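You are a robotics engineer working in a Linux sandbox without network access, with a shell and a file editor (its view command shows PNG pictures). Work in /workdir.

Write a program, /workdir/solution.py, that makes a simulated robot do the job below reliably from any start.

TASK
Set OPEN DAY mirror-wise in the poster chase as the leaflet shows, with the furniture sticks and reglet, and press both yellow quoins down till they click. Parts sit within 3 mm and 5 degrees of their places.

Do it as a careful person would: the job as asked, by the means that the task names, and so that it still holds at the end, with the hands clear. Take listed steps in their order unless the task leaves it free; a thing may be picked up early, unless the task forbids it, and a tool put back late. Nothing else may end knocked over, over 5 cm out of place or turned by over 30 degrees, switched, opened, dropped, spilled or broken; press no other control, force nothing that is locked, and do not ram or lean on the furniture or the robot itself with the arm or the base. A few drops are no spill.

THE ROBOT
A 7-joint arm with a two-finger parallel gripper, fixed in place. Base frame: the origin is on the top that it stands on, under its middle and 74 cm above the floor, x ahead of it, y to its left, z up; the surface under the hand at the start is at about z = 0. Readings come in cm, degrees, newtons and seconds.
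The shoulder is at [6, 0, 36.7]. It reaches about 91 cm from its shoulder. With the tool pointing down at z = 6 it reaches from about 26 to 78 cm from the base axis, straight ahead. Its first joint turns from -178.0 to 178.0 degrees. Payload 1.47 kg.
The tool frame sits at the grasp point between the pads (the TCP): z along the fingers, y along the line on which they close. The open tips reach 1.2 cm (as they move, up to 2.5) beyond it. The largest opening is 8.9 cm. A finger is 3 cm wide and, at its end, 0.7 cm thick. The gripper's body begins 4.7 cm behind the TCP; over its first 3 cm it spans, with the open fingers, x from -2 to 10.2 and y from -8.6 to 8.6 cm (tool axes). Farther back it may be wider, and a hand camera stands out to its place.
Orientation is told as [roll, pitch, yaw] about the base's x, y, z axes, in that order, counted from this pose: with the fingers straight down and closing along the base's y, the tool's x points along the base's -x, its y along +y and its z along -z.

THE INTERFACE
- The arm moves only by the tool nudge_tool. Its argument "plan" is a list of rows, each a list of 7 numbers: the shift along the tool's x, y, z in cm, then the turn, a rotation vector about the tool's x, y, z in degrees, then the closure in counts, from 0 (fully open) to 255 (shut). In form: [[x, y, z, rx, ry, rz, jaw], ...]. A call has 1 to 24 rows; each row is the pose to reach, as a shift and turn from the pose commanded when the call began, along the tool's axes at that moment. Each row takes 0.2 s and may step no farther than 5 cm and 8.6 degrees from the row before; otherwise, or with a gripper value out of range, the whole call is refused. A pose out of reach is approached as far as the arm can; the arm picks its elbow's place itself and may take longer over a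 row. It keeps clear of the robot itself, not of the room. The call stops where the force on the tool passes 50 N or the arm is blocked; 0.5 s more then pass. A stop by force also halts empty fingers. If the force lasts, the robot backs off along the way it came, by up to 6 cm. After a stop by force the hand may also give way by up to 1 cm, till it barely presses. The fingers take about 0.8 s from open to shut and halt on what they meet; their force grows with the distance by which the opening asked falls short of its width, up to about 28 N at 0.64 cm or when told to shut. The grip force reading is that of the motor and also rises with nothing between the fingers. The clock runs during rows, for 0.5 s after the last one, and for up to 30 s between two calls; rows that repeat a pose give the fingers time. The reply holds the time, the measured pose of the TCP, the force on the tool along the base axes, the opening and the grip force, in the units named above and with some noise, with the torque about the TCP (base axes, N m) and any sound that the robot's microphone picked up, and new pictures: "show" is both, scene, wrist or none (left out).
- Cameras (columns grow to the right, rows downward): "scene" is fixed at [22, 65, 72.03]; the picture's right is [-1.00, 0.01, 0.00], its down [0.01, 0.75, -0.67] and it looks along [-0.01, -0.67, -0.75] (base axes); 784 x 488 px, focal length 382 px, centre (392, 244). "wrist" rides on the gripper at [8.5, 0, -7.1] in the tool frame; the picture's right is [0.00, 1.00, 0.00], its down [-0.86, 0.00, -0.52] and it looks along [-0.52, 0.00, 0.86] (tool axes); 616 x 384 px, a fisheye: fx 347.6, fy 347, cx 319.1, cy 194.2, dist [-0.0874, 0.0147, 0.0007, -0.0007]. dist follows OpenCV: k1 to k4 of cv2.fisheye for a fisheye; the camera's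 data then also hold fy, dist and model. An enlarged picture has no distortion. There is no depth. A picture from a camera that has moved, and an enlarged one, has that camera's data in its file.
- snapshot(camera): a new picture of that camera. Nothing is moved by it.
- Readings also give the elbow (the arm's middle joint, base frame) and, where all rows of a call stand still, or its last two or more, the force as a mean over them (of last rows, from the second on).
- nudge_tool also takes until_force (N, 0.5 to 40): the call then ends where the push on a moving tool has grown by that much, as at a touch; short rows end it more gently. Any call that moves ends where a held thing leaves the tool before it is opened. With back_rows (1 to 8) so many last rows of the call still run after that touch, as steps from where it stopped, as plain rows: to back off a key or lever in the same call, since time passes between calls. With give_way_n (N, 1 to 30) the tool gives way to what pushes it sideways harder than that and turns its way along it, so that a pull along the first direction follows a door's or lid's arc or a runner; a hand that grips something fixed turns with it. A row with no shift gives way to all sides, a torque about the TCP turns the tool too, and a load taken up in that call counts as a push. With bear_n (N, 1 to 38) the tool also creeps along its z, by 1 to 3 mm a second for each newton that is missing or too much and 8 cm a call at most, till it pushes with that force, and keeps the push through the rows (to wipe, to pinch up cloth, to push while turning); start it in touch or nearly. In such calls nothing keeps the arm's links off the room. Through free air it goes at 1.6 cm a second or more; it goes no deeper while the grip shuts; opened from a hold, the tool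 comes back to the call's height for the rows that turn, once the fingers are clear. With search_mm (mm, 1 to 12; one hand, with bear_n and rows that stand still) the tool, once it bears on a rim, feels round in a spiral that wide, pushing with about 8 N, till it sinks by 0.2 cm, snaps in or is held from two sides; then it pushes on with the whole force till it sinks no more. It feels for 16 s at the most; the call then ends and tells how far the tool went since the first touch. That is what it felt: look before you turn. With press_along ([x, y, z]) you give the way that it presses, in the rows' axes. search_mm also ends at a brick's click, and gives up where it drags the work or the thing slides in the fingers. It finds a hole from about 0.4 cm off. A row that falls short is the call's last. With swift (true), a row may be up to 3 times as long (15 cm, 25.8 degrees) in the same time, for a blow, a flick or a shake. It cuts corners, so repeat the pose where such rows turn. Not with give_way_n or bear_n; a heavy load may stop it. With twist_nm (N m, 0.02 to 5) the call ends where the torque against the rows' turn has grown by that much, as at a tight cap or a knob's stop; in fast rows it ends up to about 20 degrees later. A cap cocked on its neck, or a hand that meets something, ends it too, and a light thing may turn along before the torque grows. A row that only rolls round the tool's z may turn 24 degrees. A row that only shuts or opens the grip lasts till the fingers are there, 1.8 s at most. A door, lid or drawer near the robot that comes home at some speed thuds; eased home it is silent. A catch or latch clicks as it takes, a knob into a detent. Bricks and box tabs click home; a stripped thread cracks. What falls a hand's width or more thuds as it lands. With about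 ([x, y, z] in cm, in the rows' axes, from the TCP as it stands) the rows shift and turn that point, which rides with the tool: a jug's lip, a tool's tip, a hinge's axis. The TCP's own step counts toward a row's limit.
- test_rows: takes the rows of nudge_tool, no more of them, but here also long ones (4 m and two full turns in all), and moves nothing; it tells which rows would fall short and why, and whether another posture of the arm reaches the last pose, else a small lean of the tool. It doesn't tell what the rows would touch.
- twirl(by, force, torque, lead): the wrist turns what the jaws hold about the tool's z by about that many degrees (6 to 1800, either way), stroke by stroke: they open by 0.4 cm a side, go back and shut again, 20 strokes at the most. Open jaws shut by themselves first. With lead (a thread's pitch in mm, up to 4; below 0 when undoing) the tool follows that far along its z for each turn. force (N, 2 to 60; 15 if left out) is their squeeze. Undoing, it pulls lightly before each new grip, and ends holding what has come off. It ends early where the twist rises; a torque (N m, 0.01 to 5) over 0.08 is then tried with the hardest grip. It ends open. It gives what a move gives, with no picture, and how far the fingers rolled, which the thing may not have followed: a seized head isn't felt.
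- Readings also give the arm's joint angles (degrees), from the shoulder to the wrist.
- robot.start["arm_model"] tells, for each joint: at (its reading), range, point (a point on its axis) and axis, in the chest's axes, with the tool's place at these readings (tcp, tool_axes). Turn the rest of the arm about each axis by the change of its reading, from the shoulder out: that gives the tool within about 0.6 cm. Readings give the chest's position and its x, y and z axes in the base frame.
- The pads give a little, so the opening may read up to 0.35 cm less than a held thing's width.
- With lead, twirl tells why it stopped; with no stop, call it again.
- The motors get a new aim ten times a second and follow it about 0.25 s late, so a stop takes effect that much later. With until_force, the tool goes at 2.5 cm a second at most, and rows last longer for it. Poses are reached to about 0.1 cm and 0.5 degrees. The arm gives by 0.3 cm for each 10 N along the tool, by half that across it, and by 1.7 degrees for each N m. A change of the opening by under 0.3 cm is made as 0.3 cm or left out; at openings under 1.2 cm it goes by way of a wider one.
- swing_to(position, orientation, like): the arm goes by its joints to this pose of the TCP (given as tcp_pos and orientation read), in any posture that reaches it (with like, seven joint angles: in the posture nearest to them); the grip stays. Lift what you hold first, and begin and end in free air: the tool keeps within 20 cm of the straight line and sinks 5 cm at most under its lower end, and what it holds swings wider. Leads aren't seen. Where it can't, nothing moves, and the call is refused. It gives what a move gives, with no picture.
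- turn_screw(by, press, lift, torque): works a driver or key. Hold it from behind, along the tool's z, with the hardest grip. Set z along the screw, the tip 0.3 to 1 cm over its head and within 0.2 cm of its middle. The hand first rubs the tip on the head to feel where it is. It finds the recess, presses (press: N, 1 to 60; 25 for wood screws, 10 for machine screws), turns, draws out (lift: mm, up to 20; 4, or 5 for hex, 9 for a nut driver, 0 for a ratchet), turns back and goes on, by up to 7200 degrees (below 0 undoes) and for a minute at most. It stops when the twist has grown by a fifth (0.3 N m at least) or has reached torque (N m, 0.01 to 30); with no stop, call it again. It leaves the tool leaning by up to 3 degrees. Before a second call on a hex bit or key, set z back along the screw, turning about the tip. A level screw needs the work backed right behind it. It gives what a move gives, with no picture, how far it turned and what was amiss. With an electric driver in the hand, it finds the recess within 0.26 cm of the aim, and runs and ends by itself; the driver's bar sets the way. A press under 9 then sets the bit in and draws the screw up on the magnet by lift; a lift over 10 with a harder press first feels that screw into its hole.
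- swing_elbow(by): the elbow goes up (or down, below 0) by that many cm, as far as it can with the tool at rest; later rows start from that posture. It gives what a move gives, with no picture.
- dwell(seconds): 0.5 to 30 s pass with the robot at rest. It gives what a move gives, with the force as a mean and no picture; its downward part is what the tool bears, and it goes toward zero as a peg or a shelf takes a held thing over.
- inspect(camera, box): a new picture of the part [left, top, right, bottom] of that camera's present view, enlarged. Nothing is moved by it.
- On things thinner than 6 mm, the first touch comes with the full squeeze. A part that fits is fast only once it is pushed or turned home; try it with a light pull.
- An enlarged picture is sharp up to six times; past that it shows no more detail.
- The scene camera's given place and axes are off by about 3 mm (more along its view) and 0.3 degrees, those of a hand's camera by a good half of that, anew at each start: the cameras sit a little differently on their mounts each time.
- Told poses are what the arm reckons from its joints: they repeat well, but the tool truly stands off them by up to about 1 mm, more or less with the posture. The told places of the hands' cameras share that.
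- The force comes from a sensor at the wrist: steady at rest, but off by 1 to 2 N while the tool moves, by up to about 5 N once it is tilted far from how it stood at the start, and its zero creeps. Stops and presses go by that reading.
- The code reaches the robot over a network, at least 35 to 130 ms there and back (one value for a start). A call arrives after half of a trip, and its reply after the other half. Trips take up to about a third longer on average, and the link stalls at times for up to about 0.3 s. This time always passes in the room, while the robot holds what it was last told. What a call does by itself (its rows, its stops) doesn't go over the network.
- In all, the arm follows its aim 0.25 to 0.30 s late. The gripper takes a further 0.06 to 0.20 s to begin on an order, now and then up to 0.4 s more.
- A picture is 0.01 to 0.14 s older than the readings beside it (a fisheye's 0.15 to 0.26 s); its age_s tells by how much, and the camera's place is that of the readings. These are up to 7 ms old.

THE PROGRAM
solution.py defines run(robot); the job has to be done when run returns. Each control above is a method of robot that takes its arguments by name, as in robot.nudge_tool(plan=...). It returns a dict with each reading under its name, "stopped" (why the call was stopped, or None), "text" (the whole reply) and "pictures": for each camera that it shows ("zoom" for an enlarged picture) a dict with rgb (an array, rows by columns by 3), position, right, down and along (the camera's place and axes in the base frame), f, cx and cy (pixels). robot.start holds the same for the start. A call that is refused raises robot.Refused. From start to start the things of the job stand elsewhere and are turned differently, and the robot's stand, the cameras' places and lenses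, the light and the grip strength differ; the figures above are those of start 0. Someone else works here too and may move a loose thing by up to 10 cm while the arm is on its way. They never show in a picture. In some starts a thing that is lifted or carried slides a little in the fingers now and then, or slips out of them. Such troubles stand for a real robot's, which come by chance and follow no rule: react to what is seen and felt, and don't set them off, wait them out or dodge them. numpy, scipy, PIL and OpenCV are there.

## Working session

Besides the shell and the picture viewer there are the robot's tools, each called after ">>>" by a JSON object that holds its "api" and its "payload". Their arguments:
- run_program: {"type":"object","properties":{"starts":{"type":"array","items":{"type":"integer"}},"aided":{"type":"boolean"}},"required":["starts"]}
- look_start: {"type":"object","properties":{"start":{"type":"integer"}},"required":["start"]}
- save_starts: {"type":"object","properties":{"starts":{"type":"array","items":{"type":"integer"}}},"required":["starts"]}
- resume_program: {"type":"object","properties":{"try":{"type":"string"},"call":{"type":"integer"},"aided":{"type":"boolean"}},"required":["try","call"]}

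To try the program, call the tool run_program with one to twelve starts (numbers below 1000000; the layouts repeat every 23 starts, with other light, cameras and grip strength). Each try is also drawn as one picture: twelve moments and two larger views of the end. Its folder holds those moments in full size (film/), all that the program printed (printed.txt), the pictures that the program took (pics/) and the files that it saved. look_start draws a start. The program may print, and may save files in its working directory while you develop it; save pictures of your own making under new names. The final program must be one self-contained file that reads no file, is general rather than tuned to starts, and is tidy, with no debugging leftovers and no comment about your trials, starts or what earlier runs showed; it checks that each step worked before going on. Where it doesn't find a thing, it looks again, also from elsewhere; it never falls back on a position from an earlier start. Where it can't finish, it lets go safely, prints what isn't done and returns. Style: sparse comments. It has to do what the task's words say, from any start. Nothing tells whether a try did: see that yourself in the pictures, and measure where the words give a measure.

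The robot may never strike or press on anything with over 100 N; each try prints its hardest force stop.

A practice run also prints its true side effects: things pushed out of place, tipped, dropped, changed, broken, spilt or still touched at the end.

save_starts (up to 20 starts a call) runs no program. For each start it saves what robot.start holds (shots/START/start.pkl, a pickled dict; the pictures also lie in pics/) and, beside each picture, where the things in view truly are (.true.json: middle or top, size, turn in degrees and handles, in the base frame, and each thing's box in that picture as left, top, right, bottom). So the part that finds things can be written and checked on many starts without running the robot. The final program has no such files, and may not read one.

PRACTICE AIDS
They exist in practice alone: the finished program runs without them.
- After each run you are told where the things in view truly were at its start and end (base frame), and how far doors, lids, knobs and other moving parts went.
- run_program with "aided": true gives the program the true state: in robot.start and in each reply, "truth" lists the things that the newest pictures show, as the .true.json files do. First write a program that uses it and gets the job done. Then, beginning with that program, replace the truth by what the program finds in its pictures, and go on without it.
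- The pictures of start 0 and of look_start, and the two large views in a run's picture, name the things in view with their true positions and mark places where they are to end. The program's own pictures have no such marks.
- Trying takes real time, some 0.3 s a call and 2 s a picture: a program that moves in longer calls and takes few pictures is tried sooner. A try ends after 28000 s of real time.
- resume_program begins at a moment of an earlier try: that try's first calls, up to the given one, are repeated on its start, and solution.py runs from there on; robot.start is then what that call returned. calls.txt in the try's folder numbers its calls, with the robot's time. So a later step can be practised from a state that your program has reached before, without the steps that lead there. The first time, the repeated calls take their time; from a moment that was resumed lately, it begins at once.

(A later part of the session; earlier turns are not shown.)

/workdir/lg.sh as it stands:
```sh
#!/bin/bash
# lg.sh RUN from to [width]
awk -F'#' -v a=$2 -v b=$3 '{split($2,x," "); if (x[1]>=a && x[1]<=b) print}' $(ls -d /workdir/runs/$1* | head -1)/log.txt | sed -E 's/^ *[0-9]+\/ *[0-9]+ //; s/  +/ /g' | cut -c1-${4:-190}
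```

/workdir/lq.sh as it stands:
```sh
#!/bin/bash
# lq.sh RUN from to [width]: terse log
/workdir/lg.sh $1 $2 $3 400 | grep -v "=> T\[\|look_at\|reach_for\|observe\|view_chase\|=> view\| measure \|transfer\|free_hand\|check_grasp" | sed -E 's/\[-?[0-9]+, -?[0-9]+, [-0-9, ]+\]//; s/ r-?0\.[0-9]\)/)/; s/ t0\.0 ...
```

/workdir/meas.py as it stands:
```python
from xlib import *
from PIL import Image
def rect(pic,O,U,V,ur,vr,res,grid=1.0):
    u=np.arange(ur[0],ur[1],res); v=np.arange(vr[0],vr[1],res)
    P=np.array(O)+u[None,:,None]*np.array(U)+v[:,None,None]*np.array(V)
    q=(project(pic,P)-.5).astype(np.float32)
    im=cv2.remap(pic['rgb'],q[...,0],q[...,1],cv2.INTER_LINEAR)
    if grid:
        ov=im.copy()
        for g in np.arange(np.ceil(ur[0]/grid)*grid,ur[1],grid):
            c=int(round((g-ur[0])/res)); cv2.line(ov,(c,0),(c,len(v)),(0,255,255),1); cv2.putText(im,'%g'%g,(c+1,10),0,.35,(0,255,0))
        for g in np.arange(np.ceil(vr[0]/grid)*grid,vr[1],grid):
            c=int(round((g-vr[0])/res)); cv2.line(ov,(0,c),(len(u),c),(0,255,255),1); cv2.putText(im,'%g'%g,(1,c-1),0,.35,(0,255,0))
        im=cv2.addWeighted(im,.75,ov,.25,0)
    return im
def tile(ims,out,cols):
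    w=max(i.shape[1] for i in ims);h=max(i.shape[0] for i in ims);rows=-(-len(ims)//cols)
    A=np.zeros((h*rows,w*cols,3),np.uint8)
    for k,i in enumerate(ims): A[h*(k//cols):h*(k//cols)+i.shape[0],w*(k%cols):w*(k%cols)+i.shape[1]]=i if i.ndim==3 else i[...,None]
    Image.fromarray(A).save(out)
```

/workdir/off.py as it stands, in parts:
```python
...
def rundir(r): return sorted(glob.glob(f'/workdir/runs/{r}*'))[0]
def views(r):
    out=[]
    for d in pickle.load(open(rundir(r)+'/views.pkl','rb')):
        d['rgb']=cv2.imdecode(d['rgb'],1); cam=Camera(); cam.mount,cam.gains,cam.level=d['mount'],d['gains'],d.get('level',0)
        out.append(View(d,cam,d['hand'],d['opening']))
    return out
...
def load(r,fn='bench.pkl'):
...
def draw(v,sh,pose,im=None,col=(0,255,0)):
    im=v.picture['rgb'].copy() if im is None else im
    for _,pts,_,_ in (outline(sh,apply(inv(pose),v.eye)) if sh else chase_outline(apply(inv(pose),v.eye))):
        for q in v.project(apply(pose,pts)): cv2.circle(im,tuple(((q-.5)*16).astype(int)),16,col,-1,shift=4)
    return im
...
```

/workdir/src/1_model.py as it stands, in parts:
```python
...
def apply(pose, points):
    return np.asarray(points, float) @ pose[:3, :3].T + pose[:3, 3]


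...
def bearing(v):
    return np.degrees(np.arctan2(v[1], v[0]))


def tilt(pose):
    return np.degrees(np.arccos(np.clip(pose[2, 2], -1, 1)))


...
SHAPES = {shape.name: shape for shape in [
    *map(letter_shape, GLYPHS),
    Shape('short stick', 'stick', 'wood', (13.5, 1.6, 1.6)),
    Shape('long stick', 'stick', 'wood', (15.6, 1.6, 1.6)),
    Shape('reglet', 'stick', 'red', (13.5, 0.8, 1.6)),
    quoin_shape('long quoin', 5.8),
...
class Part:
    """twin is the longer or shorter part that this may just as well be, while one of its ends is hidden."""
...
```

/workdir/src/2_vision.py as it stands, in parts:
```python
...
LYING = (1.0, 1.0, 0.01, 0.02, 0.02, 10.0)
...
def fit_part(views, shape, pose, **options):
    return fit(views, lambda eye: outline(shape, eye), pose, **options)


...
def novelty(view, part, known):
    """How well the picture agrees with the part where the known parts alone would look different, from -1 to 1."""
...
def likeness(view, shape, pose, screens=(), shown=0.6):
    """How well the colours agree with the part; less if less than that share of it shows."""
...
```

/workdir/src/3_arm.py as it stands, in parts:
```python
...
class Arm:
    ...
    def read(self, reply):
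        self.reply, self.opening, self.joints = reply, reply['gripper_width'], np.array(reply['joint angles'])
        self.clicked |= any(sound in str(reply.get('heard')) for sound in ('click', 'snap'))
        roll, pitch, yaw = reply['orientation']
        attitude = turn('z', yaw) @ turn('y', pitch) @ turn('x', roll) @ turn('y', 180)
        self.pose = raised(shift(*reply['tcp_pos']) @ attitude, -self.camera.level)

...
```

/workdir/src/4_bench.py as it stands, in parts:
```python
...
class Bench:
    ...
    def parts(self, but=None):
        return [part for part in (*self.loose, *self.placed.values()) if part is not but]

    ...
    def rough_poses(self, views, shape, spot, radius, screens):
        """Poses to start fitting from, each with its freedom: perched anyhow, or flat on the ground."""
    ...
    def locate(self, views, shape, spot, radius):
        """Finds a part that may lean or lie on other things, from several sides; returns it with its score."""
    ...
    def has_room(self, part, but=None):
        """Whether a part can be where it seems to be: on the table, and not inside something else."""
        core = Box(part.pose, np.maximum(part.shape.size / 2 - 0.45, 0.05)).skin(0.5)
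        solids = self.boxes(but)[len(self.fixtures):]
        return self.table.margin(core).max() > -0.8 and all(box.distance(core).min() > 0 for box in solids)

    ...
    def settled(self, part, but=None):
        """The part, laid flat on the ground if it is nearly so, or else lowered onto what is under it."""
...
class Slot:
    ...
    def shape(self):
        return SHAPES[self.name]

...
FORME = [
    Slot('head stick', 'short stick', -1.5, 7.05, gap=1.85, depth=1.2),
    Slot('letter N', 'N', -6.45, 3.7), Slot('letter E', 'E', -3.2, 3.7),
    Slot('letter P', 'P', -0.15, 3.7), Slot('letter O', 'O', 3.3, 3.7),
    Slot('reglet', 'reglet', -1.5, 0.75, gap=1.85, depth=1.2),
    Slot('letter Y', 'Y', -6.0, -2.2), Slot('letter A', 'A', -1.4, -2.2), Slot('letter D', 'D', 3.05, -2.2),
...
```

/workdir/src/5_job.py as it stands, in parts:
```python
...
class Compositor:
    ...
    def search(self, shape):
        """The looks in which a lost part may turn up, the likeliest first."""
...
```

```bash
cd /workdir && for r in 030_start2 030_start17 030_start55 030_start5; do echo == $r; cat runs/$r/printed.txt | cut -c1-150 | head -40; grep -A1 -n "  locate\| locate \[" runs/$r/log.txt | cut -c1-170 | head -30; done; cat t_j.py
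```

```text
== 030_start2
the arm finds no way; looking again
a place on the table cannot be seen; looking again
the arm finds no way; looking again
a place on the table cannot be seen; looking again
the arm finds no way; looking again
a place on the table cannot be seen; looking again
FAKE DROP head stick #153
x; looking again
the N is not where it was; looking again
FAKE DROP letter N #208
x; looking again
FAKE DROP letter D #491
x; looking again
the letter D is not near its place; looking again
FAKE DROP foot stick #589
x; looking again
the fingers did not get hold of the short stick; looking again
there is no way to get at the short stick; looking again
there is no way to get at the short stick; looking again
there is no way to get at the short stick; looking again
there is no way to get at the short stick; looking again
there is no way to get at the short stick; looking again
there is no way to get at the short stick; looking again
there is no way to get at the short stick; looking again
there is no way to get at the short stick; looking again
not done: foot stick, side stick, long quoin, short quoin
too many troubles
done 9/13, clock 916, real 811, calls 688
277:   180/ 180 #164      locate [view29 view30] short stick [ 36.43 -24.33   9.03] 9
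278:   180/ 184 #164      locate => [0.93 short stickP(36.41,-24.33,1.20 y134.8 t0.0)]
279-   180/ 184 #164    look_round [ 36.43 -24.33   9.03]
--
391:   255/ 245 #219      locate [view43 view44] N [ 41.91 -26.37  10.45] 9
392:   255/ 252 #219      locate => [0.76 NP(41.62,-26.52,1.78 y140.0 t3.5)]
393-   255/ 252 #219    look_round [ 41.91 -26.37  10.45]
--
903:   649/ 560 #502      locate [view99 view100] D [ 39.64 -14.73   9.22] 9
904:   649/ 570 #502      locate => [0.93 DP(39.70,-14.67,1.55 y135.8 t0.0)]
905-   649/ 570 #502    look_round [ 39.64 -14.73   9.22]
--
1157:   781/ 684 #600      locate [view123 view124] short stick [ 43.8  -16.32  10.56] 9
1158:   781/ 690 #600      locate => [0.68 short stickP(44.17,-15.67,2.78 y135.1 t14.0)]
1159-   781/ 690 #600    look_round [ 43.8  -16.32  10.56]
== 030_start17
FAKE DROP head stick #57
x; looking again
FAKE DROP letter N #103
x; looking again
FAKE DROP letter E #204
x; looking again
stopped in row 4: the held thing left the tool; the commanded pose is now the measured one; looking again
FAKE DROP letter O #342
x; looking again
FAKE DROP reglet #446
x; looking again
FAKE DROP letter D #580
x; looking again
FAKE DROP foot stick #630
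x; looking again
the fingertips did not find the short stick; looking again
FAKE DROP side stick #690
x; looking again
there is no way to get at the long stick; looking again
there is no way to get at the long stick; looking again
there is no way to get at the long stick; looking again
there is no way to get at the long stick; looking again
there is no way to get at the long stick; looking again
there is no way to get at the long stick; looking again
there is no way to get at the long stick; looking again
there is no way to get at the long stick; looking again
there is no way to get at the long stick; looking again
not done: side stick, long quoin, short quoin
too many troubles
done 10/13, clock 1101, real 953, calls 752
130:   104/ 103 #68      locate [view24 view25] short stick [38.06 28.97  9.02] 9
131:   104/ 108 #68      locate => [0.97 short stickP(37.98,28.93,1.20 y45.2 t0.0)]
132-   104/ 108 #68    look_round [38.06 28.97  9.02]
--
223:   170/ 151 #114      locate [view35 view36] N [39.06 34.35 10.37] 9
224:   170/ 158 #114      locate => [0.93 NP(39.10,34.37,1.55 y48.4 t0.0)]
225-   170/ 158 #114    look_round [39.06 34.35 10.37]
--
284:   214/ 186 #142      locate [view42 view43] E [37.8  16.87  1.  ] 5.58
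285:   214/ 192 #142      locate => [0.00 None]
286-   214/ 192 #142    survey 
--
426:   318/ 291 #215      locate [view67 view68] E [36.99 31.86  9.9 ] 9
427:   318/ 299 #215      locate => [0.87 EP(35.75,30.82,1.85 y-130.2 t90.0)]
428-   318/ 299 #215    look_round [36.99 31.86  9.9 ]
--
636:   486/ 435 #325      locate [view89 view90] O [52.87 52.54  7.47] 9
637:   486/ 442 #325      locate => [0.92 OP(52.62,53.26,1.15 y72.0 t0.0)]
638-   486/ 442 #325    look_round [52.87 52.54  7.47]
--
691:   528/ 469 #353      locate [view97 view98] O [32.83 27.64 10.1 ] 9
692:   528/ 479 #353      locate => [0.89 OP(31.08,25.92,2.25 y-122.3 t90.0)]
693-   528/ 479 #353    look_round [32.83 27.64 10.1 ]
--
896:   683/ 607 #457      locate [view118 view119] reglet [33.25 32.94  9.02] 9
897:   683/ 615 #457      locate => [0.93 regletP(33.26,32.95,1.20 y-134.8 t0.0)]
898-   683/ 615 #457    look_round [33.25 32.94  9.02]
--
1155:   870/ 753 #591      locate [view146 view147] D [28.28 31.74 10.18] 9
1156:   870/ 763 #591      locate => [0.86 DP(28.57,31.58,1.55 y-133.8 t0.0)]
== 030_start55
FAKE DROP head stick #59
x; looking again
FAKE DROP letter N #107
x; looking again
FAKE DROP letter O #238
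x; looking again
FAKE DROP reglet #300
x; looking again
FAKE DROP letter A #378
x; looking again
FAKE DROP foot stick #473
x; looking again
there is no way to get at the short stick; looking again
there is no way to get at the short stick; looking again
there is no way to get at the short stick; looking again
there is no way to get at the short stick; looking again
there is no way to get at the short stick; looking again
there is no way to get at the short stick; looking again
there is no way to get at the short stick; looking again
there is no way to get at the short stick; looking again
there is no way to get at the short stick; looking again
not done: foot stick, side stick, long quoin, short quoin
too many troubles
done 9/13, clock 780, real 689, calls 535
136:   107/ 104 #70      locate [view25 view26] short stick [43.44  4.4   8.98] 9
137:   107/ 110 #70      locate => [0.98 short stickP(43.50,4.32,1.20 y89.8 t0.0)]
138-   107/ 110 #70    look_round [43.44  4.4   8.98]
--
231:   176/ 154 #118      locate [view36 view37] N [45.8  -1.52 10.35] 9
232:   176/ 161 #118      locate => [0.93 NP(45.94,0.30,1.55 y71.0 t0.0)]
233-   176/ 161 #118    look_round [45.8  -1.52 10.35]
--
475:   357/ 307 #249      locate [view65 view66] O [46.88  8.53  9.21] 9
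476:   357/ 317 #249      locate => [0.93 OP(46.82,8.56,1.55 y-90.4 t0.0)]
477-   357/ 317 #249    look_round [46.88  8.53  9.21]
--
605:   444/ 385 #311      locate [view79 view80] reglet [50.33  3.77 10.03] 9
606:   444/ 392 #311      locate => [0.96 regletP(50.28,3.60,1.20 y-89.9 t0.0)]
607-   444/ 392 #311    look_round [50.33  3.77 10.03]
--
764:   556/ 473 #389      locate [view97 view98] A [51.94  3.31  9.21] 9
765:   556/ 484 #389      locate => [0.90 AP(51.99,4.09,1.74 y97.9 t2.6)]
766-   556/ 484 #389    look_round [51.94  3.31  9.21]
--
982:   699/ 602 #484      locate [view118 view119] short stick [55.09  3.83  9.69] 9
983:   699/ 609 #484      locate => [0.71 short stickP(54.78,3.84,1.59 y90.4 t11.6)]
984-   699/ 609 #484    look_round [55.09  3.83  9.69]
== 030_start5
FAKE DROP letter Y #256
x; looking again
FAKE DROP letter D #339
x; looking again
FAKE DROP foot stick #402
x; looking again
the foot stick is not near its place; looking again
there is no way to get at the short stick; looking again
FAKE DROP long quoin #543
x; looking again
the long quoin met something on its way down; looking again
FAKE DROP short quoin #670
x; looking again
no loose short quoin is to be seen; looking again
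no loose short quoin is to be seen; looking again
no loose short quoin is to be seen; looking again
no loose short quoin is to be seen; looking again
no loose short quoin is to be seen; looking again
no loose short quoin is to be seen; looking again
no loose short quoin is to be seen; looking again
no loose short quoin is to be seen; looking again
no loose short quoin is to be seen; looking again
not done: short quoin
too many troubles
done 12/13, clock 1829, real 1658, calls 1372
474:   373/ 306 #267      locate [view63 view64] Y [44.38  2.28 10.3 ] 9
475:   373/ 317 #267      locate => [0.87 YP(43.93,2.54,1.55 y-0.7 t0.0)]
476-   373/ 317 #267    look_round [44.38  2.28 10.3 ]
--
646:   486/ 413 #350      locate [view82 view83] D [53.58  2.37  9.37] 9
647:   486/ 423 #350      locate => [0.84 DP(53.64,2.56,1.71 y-1.3 t2.8)]
648-   486/ 423 #350    look_round [53.58  2.37  9.37]
--
787:   583/ 490 #413      locate [view96 view97] short stick [49.43 -0.85 10.95] 9
788:   583/ 496 #413      locate => [0.80 short stickP(49.36,-0.75,1.20 y0.8 t0.0)]
789-   583/ 496 #413    look_round [49.43 -0.85 10.95]
--
1168:   785/ 675 #554      locate [view129 view130] long quoin [47.96 -1.96 11.02] 9
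1169:   785/ 680 #554      locate => [0.91 long quoinP(48.29,-1.59,2.10 y-3.5 t20.3)]
1170-   785/ 680 #554    look_round [47.96 -1.96 11.02]
--
1461:   967/ 821 #681      locate [view156 view157] short quoin [57.61  5.57 10.29] 9
1462:   967/ 823 #681      locate => [0.00 None]
1463-   967/ 823 #681    look_round [57.61  5.57 10.29]
--
1475:   975/ 830 #687      locate [view159 view160] short quoin [49.84  5.45 -0.  ] 11
1476:   975/ 833 #687      locate => [0.00 None]
1477-   975/ 833 #687  advance 
--
1485:   981/ 838 #691      locate [view161 view162] short quoin [57.59  5.6   7.39] 9
1486:   981/ 841 #691      locate => [0.00 None]
1487-   981/ 841 #691    look_round [57.59  5.6   7.39]
--
1519:   997/ 854 #705      locate [view168 view169] short quoin [49.84  5.45 -0.  ] 11
1520:   997/ 857 #705      locate => [0.61 short quoinH(56.75,5.44,2.70 h83.6 l-0.4 r1.7)]
exec(open('/workdir/off.py').read().split("if __name__")[0])
import re
for r in sys.argv[1:]:
    c=load(r); b=c.bench
    L=open(rundir(r)+'/log.txt').read()
    for l in L.split('\n'):
        m=re.search(r'#(\d+) .*locate => \[(\S+) (.*?)([PH])\(([-\d.]+),([-\d.]+),([-\d.]+) (.*)\)',l)
        v=re.search(r'locate \[view(\d+)',l)
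        if v: vn=v.group(1)
        if m and 'letter' not in m.group(3) and len(m.group(3))>1: print(r,m.group(1),'view',vn,m.group(2),m.group(3),apply(inv(b.chase),np.array(m.groups()[4:7],float)),m.group(8))
    for p in b.loose:
        if b.in_chase(p.pose[:3,3],2):
            for s in FORME[9:]:
                if s.shape is p.shape: print('   end',s.title,s.offset(b.chase,p.pose))
```

```bash
cd /workdir && cat > t_loc.py <<'EOF'
# t_loc.py REGEX RUN..: all locates in the given runs, with the present code (chase frame)
exec(open('off.py').read().split("if __name")[0])
import re
def d(p,b): q=inv(b.chase)@p.pose; return '%s(%.2f,%.2f,%.2f y%.0f t%.0f)'%(p.shape.name,*q[:3,3],bearing(q[:,0]),tilt(q))
for r in sorted(sum([glob.glob(f'runs/{p}*') for p in sys.argv[2:]],[])):
    L=open(r+'/log.txt').read(); V=None; seen=collections.Counter()
    for m in re.finditer(r'#(\d+) +locate \[(view[^\]]*)\] (.*?) \[(.*?)\] (\S+)\n.*?locate => (.*)',L):
        seen[m[3]]+=1
        if not re.search(sys.argv[1],m[3]) or seen[m[3]]>4: continue
        V=V or views(r[5:]); n=int(m[1])
        fs=[(int(re.search(r'(\d+).pkl',f)[1]),f) for f in glob.glob(r+'/[st]*[0-9].pkl')]
        b=load(r[5:],max(f for f in fs if f[0]<n)[1].split('/')[-1]).bench
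        vs=[V[int(k)] for k in re.findall(r'view(\d+)',m[2])]
        t=time.time(); s,p=b.locate(vs,SHAPES[m[3]],np.array(m[4].split(),float),float(m[5]))
        print(r[5:],n,m[2],m[6],'| %.2f'%s,p and (d(p,b),['%.2f'%novelty(v,p,b.parts()) for v in vs]),'%.0fs'%(time.time()-t),flush=True)
EOF
time OMP_NUM_THREADS=1 timeout 550 python3 -u t_loc.py 'stick|quoin' 028_start48 030_start2 030_start17 030_start55
```

```text
028_start48 484 view103 view104 [0.78 long stickP(34.30,-15.64,1.92 y-135.6 t5.0)] | 0.79 ('long stick(6.77,0.35,1.20 y-92 t0)', ['0.86', '0.56']) 12s
030_start17 68 view24 view25 [0.97 short stickP(37.98,28.93,1.20 y45.2 t0.0)] | 0.95 ('short stick(-1.32,5.53,1.20 y180 t0)', ['0.95', '0.89']) 9s
030_start17 641 view159 view160 [0.76 short stickP(30.01,36.98,1.90 y45.9 t8.5)] | 0.78 ('short stick(-1.25,-5.67,1.20 y0 t0)', ['0.95', '0.83']) 11s
030_start17 701 view174 view175 [0.84 long stickP(28.83,27.53,1.36 y134.7 t9.6)] | 0.84 ('long stick(6.13,0.01,1.41 y-90 t10)', ['0.85', '0.37']) 12s
030_start2 164 view29 view30 [0.93 short stickP(36.41,-24.33,1.20 y134.8 t0.0)] | 0.93 ('short stick(-1.23,5.33,1.20 y-0 t0)', ['0.92', '0.85']) 10s
030_start2 600 view123 view124 [0.68 short stickP(44.17,-15.67,2.78 y135.1 t14.0)] | 0.69 ('short stick(-0.63,-6.32,2.79 y-0 t14)', ['0.81', '0.87']) 11s
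030_start55 70 view25 view26 [0.98 short stickP(43.50,4.32,1.20 y89.8 t0.0)] | 0.97 ('short stick(-0.60,5.56,1.20 y0 t0)', ['0.92', '0.89']) 9s
030_start55 484 view118 view119 [0.71 short stickP(54.78,3.84,1.59 y90.4 t11.6)] | 0.72 ('short stick(-1.16,-5.81,1.64 y1 t11)', ['0.74', '0.17']) 8s
real	1m24.398s
user	1m23.794s
sys	0m0.572s
```

```bash
cd /workdir && cat > t_dbg.py <<'EOF'
exec(open('off.py').read().split("if __name")[0])
import re
r,n,name=sys.argv[1],int(sys.argv[2]),sys.argv[3]
L=open(rundir(r)+'/log.txt').read()
m=re.search(r'#%d +locate \[(view[^\]]*)\] (.*?) \[(.*?)\] (\S+)\n'%n,L)
V=views(r); vs=[V[int(k)] for k in re.findall(r'view(\d+)',m[1])]
fs=[(int(re.search(r'(\d+).pkl',f)[1]),f) for f in glob.glob(rundir(r)+'/[st]*[0-9].pkl')]
b=load(r,max(f for f in fs if f[0]<n)[1].split('/')[-1]).bench
shape=SHAPES[name]; spot=np.array(m[3].split(),float); radius=float(m[4])
def d(p): q=inv(b.chase)@p; return '(%.2f,%.2f,%.2f y%.0f t%.0f)'%(*q[:3,3],bearing(q[:,0]),tilt(q))
print('eyes',[apply(inv(b.chase),v.eye) for v in vs])
screens=b.screens(spot)+[b.table]
best=(0,None)
for pose,spread in list(b.rough_poses(vs,shape,spot,radius,screens))+[(s.pose(b.chase),LYING) for s in FORME[9:] if s.shape is shape]:
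    p0=pose
    for reaches in ((0.8,0.5),(0.4,0.2,0.1)):
        pose,share=fit_part(vs,shape,pose,spread=spread,reaches=reaches,screens=screens)
    part=b.settled(Part(shape,pose))
    lk=[likeness(v,shape,pose,screens) for v in vs]
    print('flat ' if spread is LYING else 'loose',d(p0),'->',d(pose),'share %.2f'%share,np.array(lk),'nov',np.array([novelty(v,part,b.parts()) for v in vs]),b.has_room(part),'score %.2f'%(0.3*share+0.7*np.mean(lk)))
tile([draw(v,shape,pose) for v in vs],'/workdir/my/a.png',len(vs))
EOF
OMP_NUM_THREADS=1 python3 t_dbg.py 030_start55 484 'short stick'; cp my/a.png my/b.png; OMP_NUM_THREADS=1 python3 t_dbg.py 030_start2 600 'short stick'
```

```text
eyes [array([ -0.66, -11.46,  26.52]), array([  0.27, -21.69,  21.78])]
loose (-1.16,-5.75,1.40 y0 t0) -> (-1.16,-5.80,1.60 y1 t12) share 0.56 [0.84 0.67] nov [0.75 0.19] True score 0.70
flat  (-1.17,-5.66,1.20 y0 t0) -> (-1.21,-5.84,1.21 y0 t0) share 0.40 [0.91 0.57] nov [0.76 0.11] True score 0.64
loose (-1.45,-5.90,2.44 y177 t9) -> (-1.35,-5.84,1.81 y179 t12) share 0.48 [0.85 0.66] nov [0.74 0.18] True score 0.67
flat  (-1.47,-5.81,1.20 y177 t0) -> (-1.19,-5.84,1.21 y-180 t0) share 0.41 [0.91 0.57] nov [0.76 0.11] True score 0.64
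loose (-1.16,-5.90,2.44 y0 t9) -> (-1.16,-5.82,1.69 y1 t11) share 0.54 [0.84 0.67] nov [0.74 0.18] True score 0.69
flat  (-1.17,-5.81,1.20 y0 t0) -> (-1.21,-5.84,1.21 y0 t0) share 0.39 [0.91 0.57] nov [0.76 0.11] True score 0.63
loose (-1.49,-5.77,2.40 y0 t0) -> (-1.17,-5.82,1.66 y1 t11) share 0.60 [0.85 0.67] nov [0.74 0.17] True score 0.71
loose (-2.14,-5.99,3.04 y177 t9) -> (-1.90,-5.97,2.58 y178 t18) share 0.33 [0.73 0.71] nov [ 0.7  -0.08] True score 0.60
loose (-1.35,-5.98,3.04 y3 t9) -> (-1.16,-5.82,1.68 y1 t11) share 0.54 [0.83 0.67] nov [0.74 0.18] True score 0.69
loose (-0.95,-5.59,2.20 y0 t0) -> (-1.16,-5.81,1.64 y1 t11) share 0.61 [0.85 0.67] nov [0.74 0.17] True score 0.72
flat  (-1.03,-4.61,1.20 y0 t0) -> (-0.93,-3.91,1.20 y0 t0) share 0.27 [-0.11  0.2 ] nov [-0.74 -0.47] False score 0.11
loose (-1.29,-5.69,2.44 y174 t9) -> (-1.36,-5.84,1.80 y179 t12) share 0.50 [0.84 0.66] nov [0.74 0.19] True score 0.67
flat  (-1.32,-5.36,1.20 y174 t0) -> (-1.18,-5.83,1.21 y-180 t0) share 0.40 [0.91 0.58] nov [0.77 0.11] True score 0.64
loose (-0.85,-5.69,2.44 y6 t9) -> (-1.16,-5.81,1.64 y1 t11) share 0.55 [0.85 0.67] nov [0.75 0.17] True score 0.70
flat  (-0.87,-5.36,1.20 y6 t0) -> (-1.18,-5.83,1.21 y0 t0) share 0.39 [0.91 0.58] nov [0.77 0.11] True score 0.64
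loose (-1.54,-5.75,2.40 y0 t0) -> (-1.23,-5.86,1.91 y-0 t9) share 0.51 [0.82 0.64] nov [0.68 0.14] True score 0.66
loose (-1.90,-6.01,3.04 y171 t9) -> (-1.27,-5.86,1.90 y180 t9) share 0.47 [0.83 0.63] nov [0.68 0.12] True score 0.65
loose (-1.42,-6.00,3.04 y6 t9) -> (-1.33,-5.86,1.92 y-1 t10) share 0.40 [0.83 0.63] nov [0.71 0.19] True score 0.63
flat  (-1.50,-5.55,1.20 y-0 t0) -> (-1.19,-5.84,1.21 y0 t0) share 0.41 [0.91 0.57] nov [0.76 0.12] True score 0.64
eyes [array([-5.82, -7.58, 26.48]), array([-15.37, -11.36,  21.78])]
loose (-0.69,-6.46,2.45 y-0 t9) -> (-0.65,-6.36,2.50 y-1 t10) share 0.47 [0.82 0.67] nov [0.78 0.69] True score 0.66
flat  (-0.61,-6.44,1.20 y-0 t0) -> (-0.62,-6.30,1.20 y-0 t0) share 0.28 [0.93 0.63] nov [0.95 0.53] True score 0.63
loose (-0.87,-6.37,1.80 y-0 t0) -> (-0.67,-6.35,2.33 y-1 t10) share 0.44 [0.78 0.67] nov [0.78 0.65] True score 0.64
flat  (-0.71,-6.33,1.20 y-0 t0) -> (-0.61,-6.30,1.20 y-0 t0) share 0.31 [0.92 0.63] nov [0.95 0.53] True score 0.63
loose (-0.32,-6.29,2.46 y-0 t20) -> (-0.64,-6.37,2.69 y-1 t12) share 0.44 [0.8  0.67] nov [0.77 0.72] True score 0.65
flat  (-0.50,-6.33,1.20 y-0 t0) -> (-0.61,-6.30,1.20 y-0 t0) share 0.31 [0.93 0.62] nov [0.95 0.53] True score 0.63
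loose (-0.32,-6.51,2.40 y-0 t0) -> (-0.65,-6.36,2.51 y-1 t11) share 0.47 [0.82 0.67] nov [0.77 0.69] True score 0.66
loose (-1.21,-6.37,4.26 y-0 t20) -> (-0.63,-6.37,3.75 y-0 t20) share 0.41 [0.76 0.61] nov [0.84 0.85] True score 0.60
loose (-0.10,-6.38,3.05 y-0 t9) -> (-0.64,-6.36,2.58 y-1 t11) share 0.45 [0.8  0.67] nov [0.76 0.72] True score 0.65
loose (-1.06,-6.32,2.20 y-0 t0) -> (-1.41,-6.37,2.74 y-1 t6) share 0.45 [0.72 0.68] nov [0.77 0.54] True score 0.62
flat  (-0.18,-6.01,1.20 y-0 t0) -> (-0.62,-6.23,1.20 y-2 t0) share 0.21 [0.79 0.66] nov [0.85 0.57] True score 0.57
loose (-0.80,-6.43,2.45 y3 t9) -> (-0.65,-6.36,2.56 y-1 t11) share 0.46 [0.8  0.69] nov [0.77 0.7 ] True score 0.66
flat  (-0.50,-6.33,1.20 y3 t0) -> (-0.61,-6.29,1.20 y-0 t0) share 0.31 [0.93 0.63] nov [0.95 0.53] True score 0.63
loose (-0.51,-6.55,3.66 y3 t20) -> (-0.63,-6.32,2.89 y-0 t14) share 0.47 [0.85 0.73] nov [0.81 0.87] True score 0.69
flat  (-0.18,-6.44,1.20 y3 t0) -> (-0.61,-6.29,1.20 y-0 t0) share 0.29 [0.92 0.63] nov [0.95 0.53] True score 0.63
loose (-1.69,-6.64,4.26 y6 t20) -> (-0.79,-6.38,2.78 y-1 t11) share 0.39 [0.8  0.68] nov [0.77 0.71] True score 0.63
loose (-1.99,-6.54,4.25 y3 t9) -> (-1.48,-6.42,3.26 y-1 t3) share 0.49 [0.76 0.55] nov [0.79 0.56] True score 0.61
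loose (-2.46,-6.44,4.00 y-0 t0) -> (-1.88,-6.41,3.37 y-1 t1) share 0.39 [0.73 0.52] nov [0.67 0.56] True score 0.55
flat  (-1.50,-5.55,1.20 y0 t0) -> (-1.69,-5.58,1.20 y0 t0) share 0.15 [0.38 0.62] nov [0.48 0.78] True score 0.39
```

View /workdir/my/b.png

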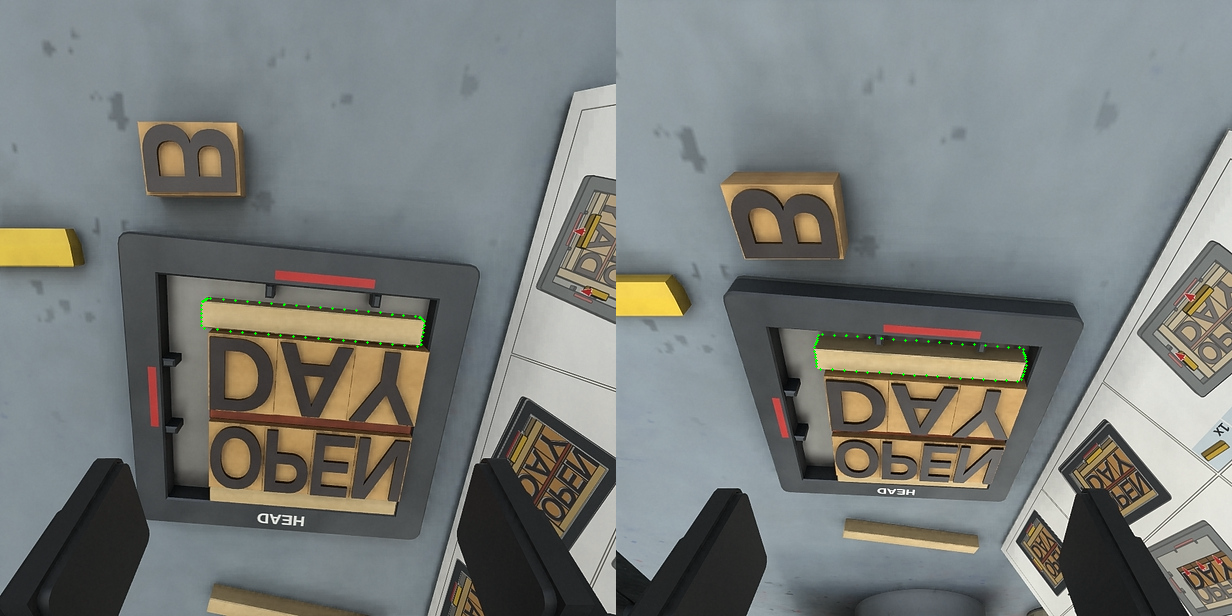

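View /workdir/my/a.png

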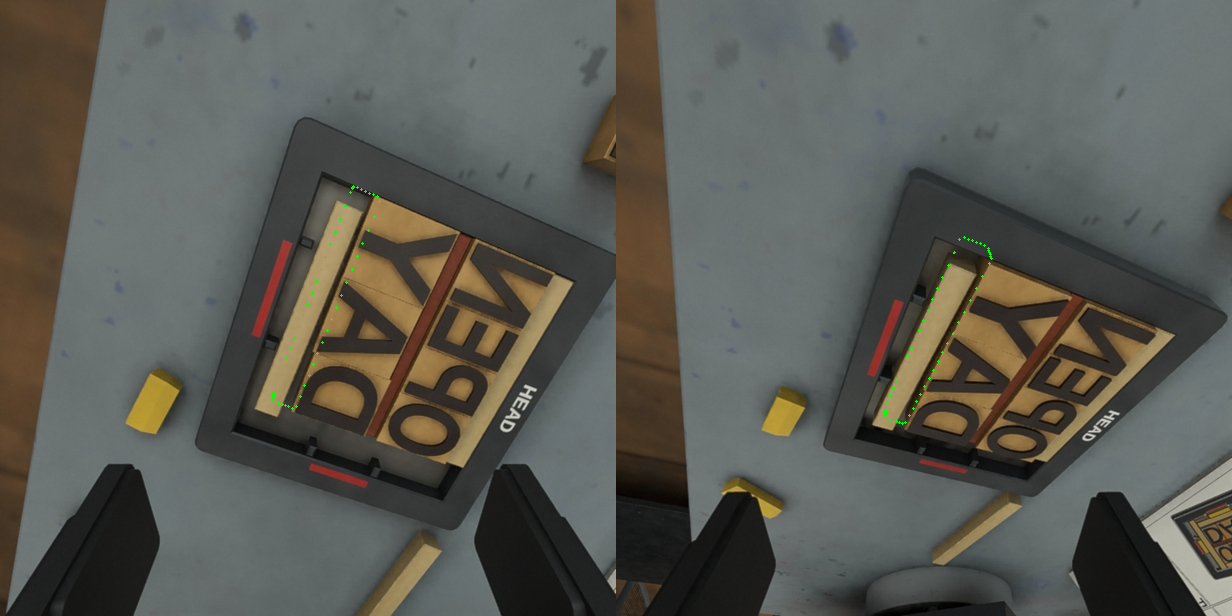

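```bash
cd /workdir && grep -h "measure view" runs/02[678]*/log.txt | grep -a "None" | sed 's/.*measure view[0-9]* //' | cut -d'(' -f1 | sort | uniq -c; grep -h -B1 "measure view.*short stick.*None" runs/02[678]*/log.txt | cut -c1-200 | head -20; ./lq.sh 030_start5 425 470 | head -50
```

```text
     51 regletP
      7 short stickP
  1039/ 969 #723        recognise view151 [44.36 17.82  1.2 ] => [[0.49 short stick P(44.17,18.00,1.20 y8.9 t0.0)]]
  1039/ 969 #723      measure view151 short stickP(44.36,17.82,1.20 y9.1 t0.0) => None
--
   520/ 510 #363        recognise view80 [42.01  3.46  1.2 ] => [[0.48 short stick P(41.95,3.40,1.20 y89.6 t0.0)]]
   520/ 510 #363      measure view80 short stickP(42.01,3.46,1.20 y89.5 t0.0) => None
--
   600/ 585 #426        recognise view93 [42.03  3.43  1.2 ] => [[0.23 short stick P(41.28,3.28,1.20 y90.0 t0.0)]]
   600/ 585 #426      measure view93 short stickP(42.03,3.43,1.20 y89.5 t0.0) => None
--
   766/ 744 #529        recognise view110 [42.02  3.46  1.2 ] => [[0.23 short stick P(41.27,3.31,1.20 y90.0 t0.0)]]
   766/ 744 #529      measure view110 short stickP(42.02,3.46,1.20 y89.5 t0.0) => None
--
   536/ 531 #373        recognise view82 [ 44.92 -28.07   1.2 ] => [[0.47 short stick P(45.01,-27.98,1.20 y135.9 t0.0)]]
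   536/ 531 #373      measure view82 short stickP(44.92,-28.07,1.20 y-44.0 t0.0) => None
--
   688/ 670 #485        recognise view102 [ 44.93 -28.03   1.2 ] => [[0.49 short stick P(44.92,-27.87,1.20 y135.7 t0.0)]]
   688/ 670 #485      measure view102 short stickP(44.93,-28.03,1.20 y-44.2 t0.0) => None
--
   874/ 842 #599        recognise view121 [ 44.96 -28.05   1.2 ] => [[0.49 short stick P(44.94,-27.87,1.20 y135.9 t0.0)]]
   874/ 842 #599      measure view121 short stickP(44.96,-28.05,1.20 y-44.1 t0.0) => None
#425 . nudge 7 6.0 H(48.43,-3.58,3.75 h0.1) w 4.23 F [-0.1, -2.4, 0.6]  
#426 . nudge 2 H(48.44,-3.91,3.74 h0.2) w 4.23  
#427 . nudge 2 H(48.47,-3.91,7.77 h0.1) w 4.23  
#427 push => True
#427 inspect short stickP(49.29,-0.06,1.20 y0.1) foot stick
#428 . swing 0 H(49.17,-0.05,15.84 h0.2) w 4.23  
#429 . nudge 1 H(49.16,0.00,15.87 h0.2) w 8.88  
#430 recognise view102 [49.29 -0.06 1.2 ] => [[0.96 short stick P(49.40,-0.09,1.20 y0.2)]]
#430 !! TROUBLE the foot stick is not near its place
#430 recover 
#431 . dwell 0 H(49.16,-0.01,15.87 h0.2) w 8.88  
#431 find_chase 
#432 . swing 0 H(49.89,5.53,14.98 h7.0) w 8.88  
#433 fit [ 0.08 0.04 0. -0. 0. 0.14] 0.74
#433 look_round [49.16 0. 15.88]
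#434 . swing 0 H(49.57,0.02,27.59 h-0.1 l10.2) w 8.88  
#435 review 
#435 misplaced 0.29
#435 find_chase -45
#436 . swing 0 H(49.96,5.68,14.90 h-37.6) w 8.88  
#437 fit [-0.13 -0.09 -0. -0. -0. -0.02] 0.89
#437 recognise view105 [48.36 12.48 1.2 ] => [[0.57 short stick P(48.31,12.57,1.20 y0.1)]]
#437 recognise view105 [43.42 9.12 1.55] => [[0.65 N P(43.38,9.13,1.55 y0.6)]]
#437 recognise view105 [46.67 9.13 1.55] => [[0.63 E P(46.65,9.15,1.55 y0.3)] [0.29 E P(46.93,9.17,1.55 y-177.6)]]
#437 recognise view105 [49.72 9.14 1.55] => [[0.69 P P(49.72,9.14,1.55 y-0.6)] [0.23 P P(49.76,8.53,1.55 y178.4)]]
#437 recognise view105 [53.17 9.15 1.55] => [[0.88 O P(53.20,9.17,1.55 y0.2)]]
#437 recognise view105 [48.38 6.18 1.2 ] => [[0.24 reglet P(48.23,6.63,1.20 y177.0)]]
#437 recognise view105 [48.48 3.23 1.55] => [[0.81 A P(48.51,3.22,1.55 y0.2)] [0.42 A P(48.41,3.56,1.55 y-141.3)]]
#437 recognise view105 [52.93 3.25 1.55] => [[0.87 D P(53.04,3.23,1.55 y0.2)] [0.47 D P(53.04,3.13,1.55 y179.5)]]
#437 misplaced => []
#437 advance 
#437 push_home YP(43.94,3.04,1.55 y-0.2) letter Y
#437 inspect YP(43.94,3.04,1.55 y-0.2) letter Y
#438 . swing 0 H(41.32,5.11,12.63 h-37.7) w 8.88  
#439 recognise view106 [43.94 3.04 1.55] => [[0.96 Y P(43.94,3.18,1.55 y0.1)] [0.46 Y P(43.86,2.96,1.55 y144.7)]]
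#439 inspect => [ 0.05 -0.04 0. -0.01 -0. -0.11]
#439 advance 
#439 pick short stickP(49.40,-0.09,1.20 y0.2) foot stick
#439 !! TROUBLE there is no room to take the short stick
#439 slide short stickP(49.40,-0.09,1.20 y0.2)
#439 !! TROUBLE there is no way to get at the short stick
#439 recover 
#440 . dwell 0 H(41.32,5.12,12.62 h-37.7) w 8.88  
#440 find_chase 
#441 . swing 0 H(49.88,5.44,15.02 h7.2) w 8.88  
#442 fit [ 0.1 -0.05 0. 0. -0. -0.27] 0.86
#442 look_round [41.32 5.11 12.64]
#443 . swing 0 H(41.63,5.13,27.60 h8.0 l10.1) w 8.88  
#444 review 
#444 misplaced 0.24
```

```bash
cd /workdir && cat > t_n.py <<'EOF'
exec(open('off.py').read().split("if __name")[0])
import re
for r in sorted(glob.glob('runs/02[3678]*')):
    if not glob.glob(r+'/bench.pkl'): continue
    ch=pickle.load(open(r+'/bench.pkl','rb'))['chase']; out=collections.defaultdict(list)
    for m in re.finditer(r'recognise view\d+ \[(.*?)\] => \[\[(\S+) (short|long) stick P.*\n.*measure view',open(r+'/log.txt').read()):
        q=apply(inv(ch),np.array(m[1].split(),float)); out['head' if q[1]>3 else 'foot' if m[3]=='short' else 'side'].append(float(m[2]))
    print(r[5:],{k:min(v) for k,v in out.items()})
EOF
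python3 t_n.py
```

```text
023_start32 {'head': 0.22, 'foot': 0.75, 'side': 0.75}
023_start33 {'head': 0.83, 'foot': 0.68, 'side': 0.66}
023_start38 {'head': 0.47, 'foot': 0.73, 'side': 0.83}
023_start39 {'head': 0.89}
023_start40 {'head': 0.83, 'foot': 0.68, 'side': 0.73}
023_start42 {'head': 0.85, 'foot': 0.64, 'side': 0.7}
023_start43 {'head': 0.86, 'foot': 0.68, 'side': 0.69}
023_start49 {'head': 0.9, 'foot': 0.65, 'side': 0.68}
026_start13 {'head': 0.83, 'foot': 0.56, 'side': 0.72}
026_start18 {'head': 0.49, 'foot': 0.73, 'side': 0.83}
026_start5 {'head': 0.55, 'foot': 0.79, 'side': 0.82}
026_start7 {'head': 0.83, 'foot': 0.68, 'side': 0.64}
027_start34 {'head': 0.5, 'foot': 0.57, 'side': 0.65}
027_start35 {'head': 0.78, 'foot': 0.67, 'side': 0.65}
027_start37 {'head': 0.83, 'foot': 0.67, 'side': 0.7}
027_start41 {'head': 0.55, 'foot': 0.81, 'side': 0.84}
027_start45 {'head': 0.78, 'foot': 0.64, 'side': 0.68}
027_start46 {'head': 0.8, 'foot': 0.68, 'side': 0.65}
027_start47 {'head': 0.83, 'foot': 0.65, 'side': 0.67}
027_start50 {'head': 0.85, 'foot': 0.65, 'side': 0.67}
028_start16 {'head': 0.75, 'foot': 0.73, 'side': 0.66}
028_start48 {'head': 0.92, 'foot': 0.75, 'side': 0.81}
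028_start52 {'head': 0.88, 'foot': 0.66, 'side': 0.67}
028_start55 {'head': 0.23, 'foot': 0.81, 'side': 0.72}
028_start56 {'head': 0.83, 'foot': 0.67, 'side': 0.64}
028_start61 {'head': 0.47, 'foot': 0.82, 'side': 0.86}
028_start62 {'head': 0.77, 'foot': 0.71, 'side': 0.66}
028_start63 {'head': 0.91, 'foot': 0.64, 'side': 0.75}
028_start65 {'head': 0.85, 'foot': 0.64, 'side': 0.72}
028_start66 {'head': 0.9}
```

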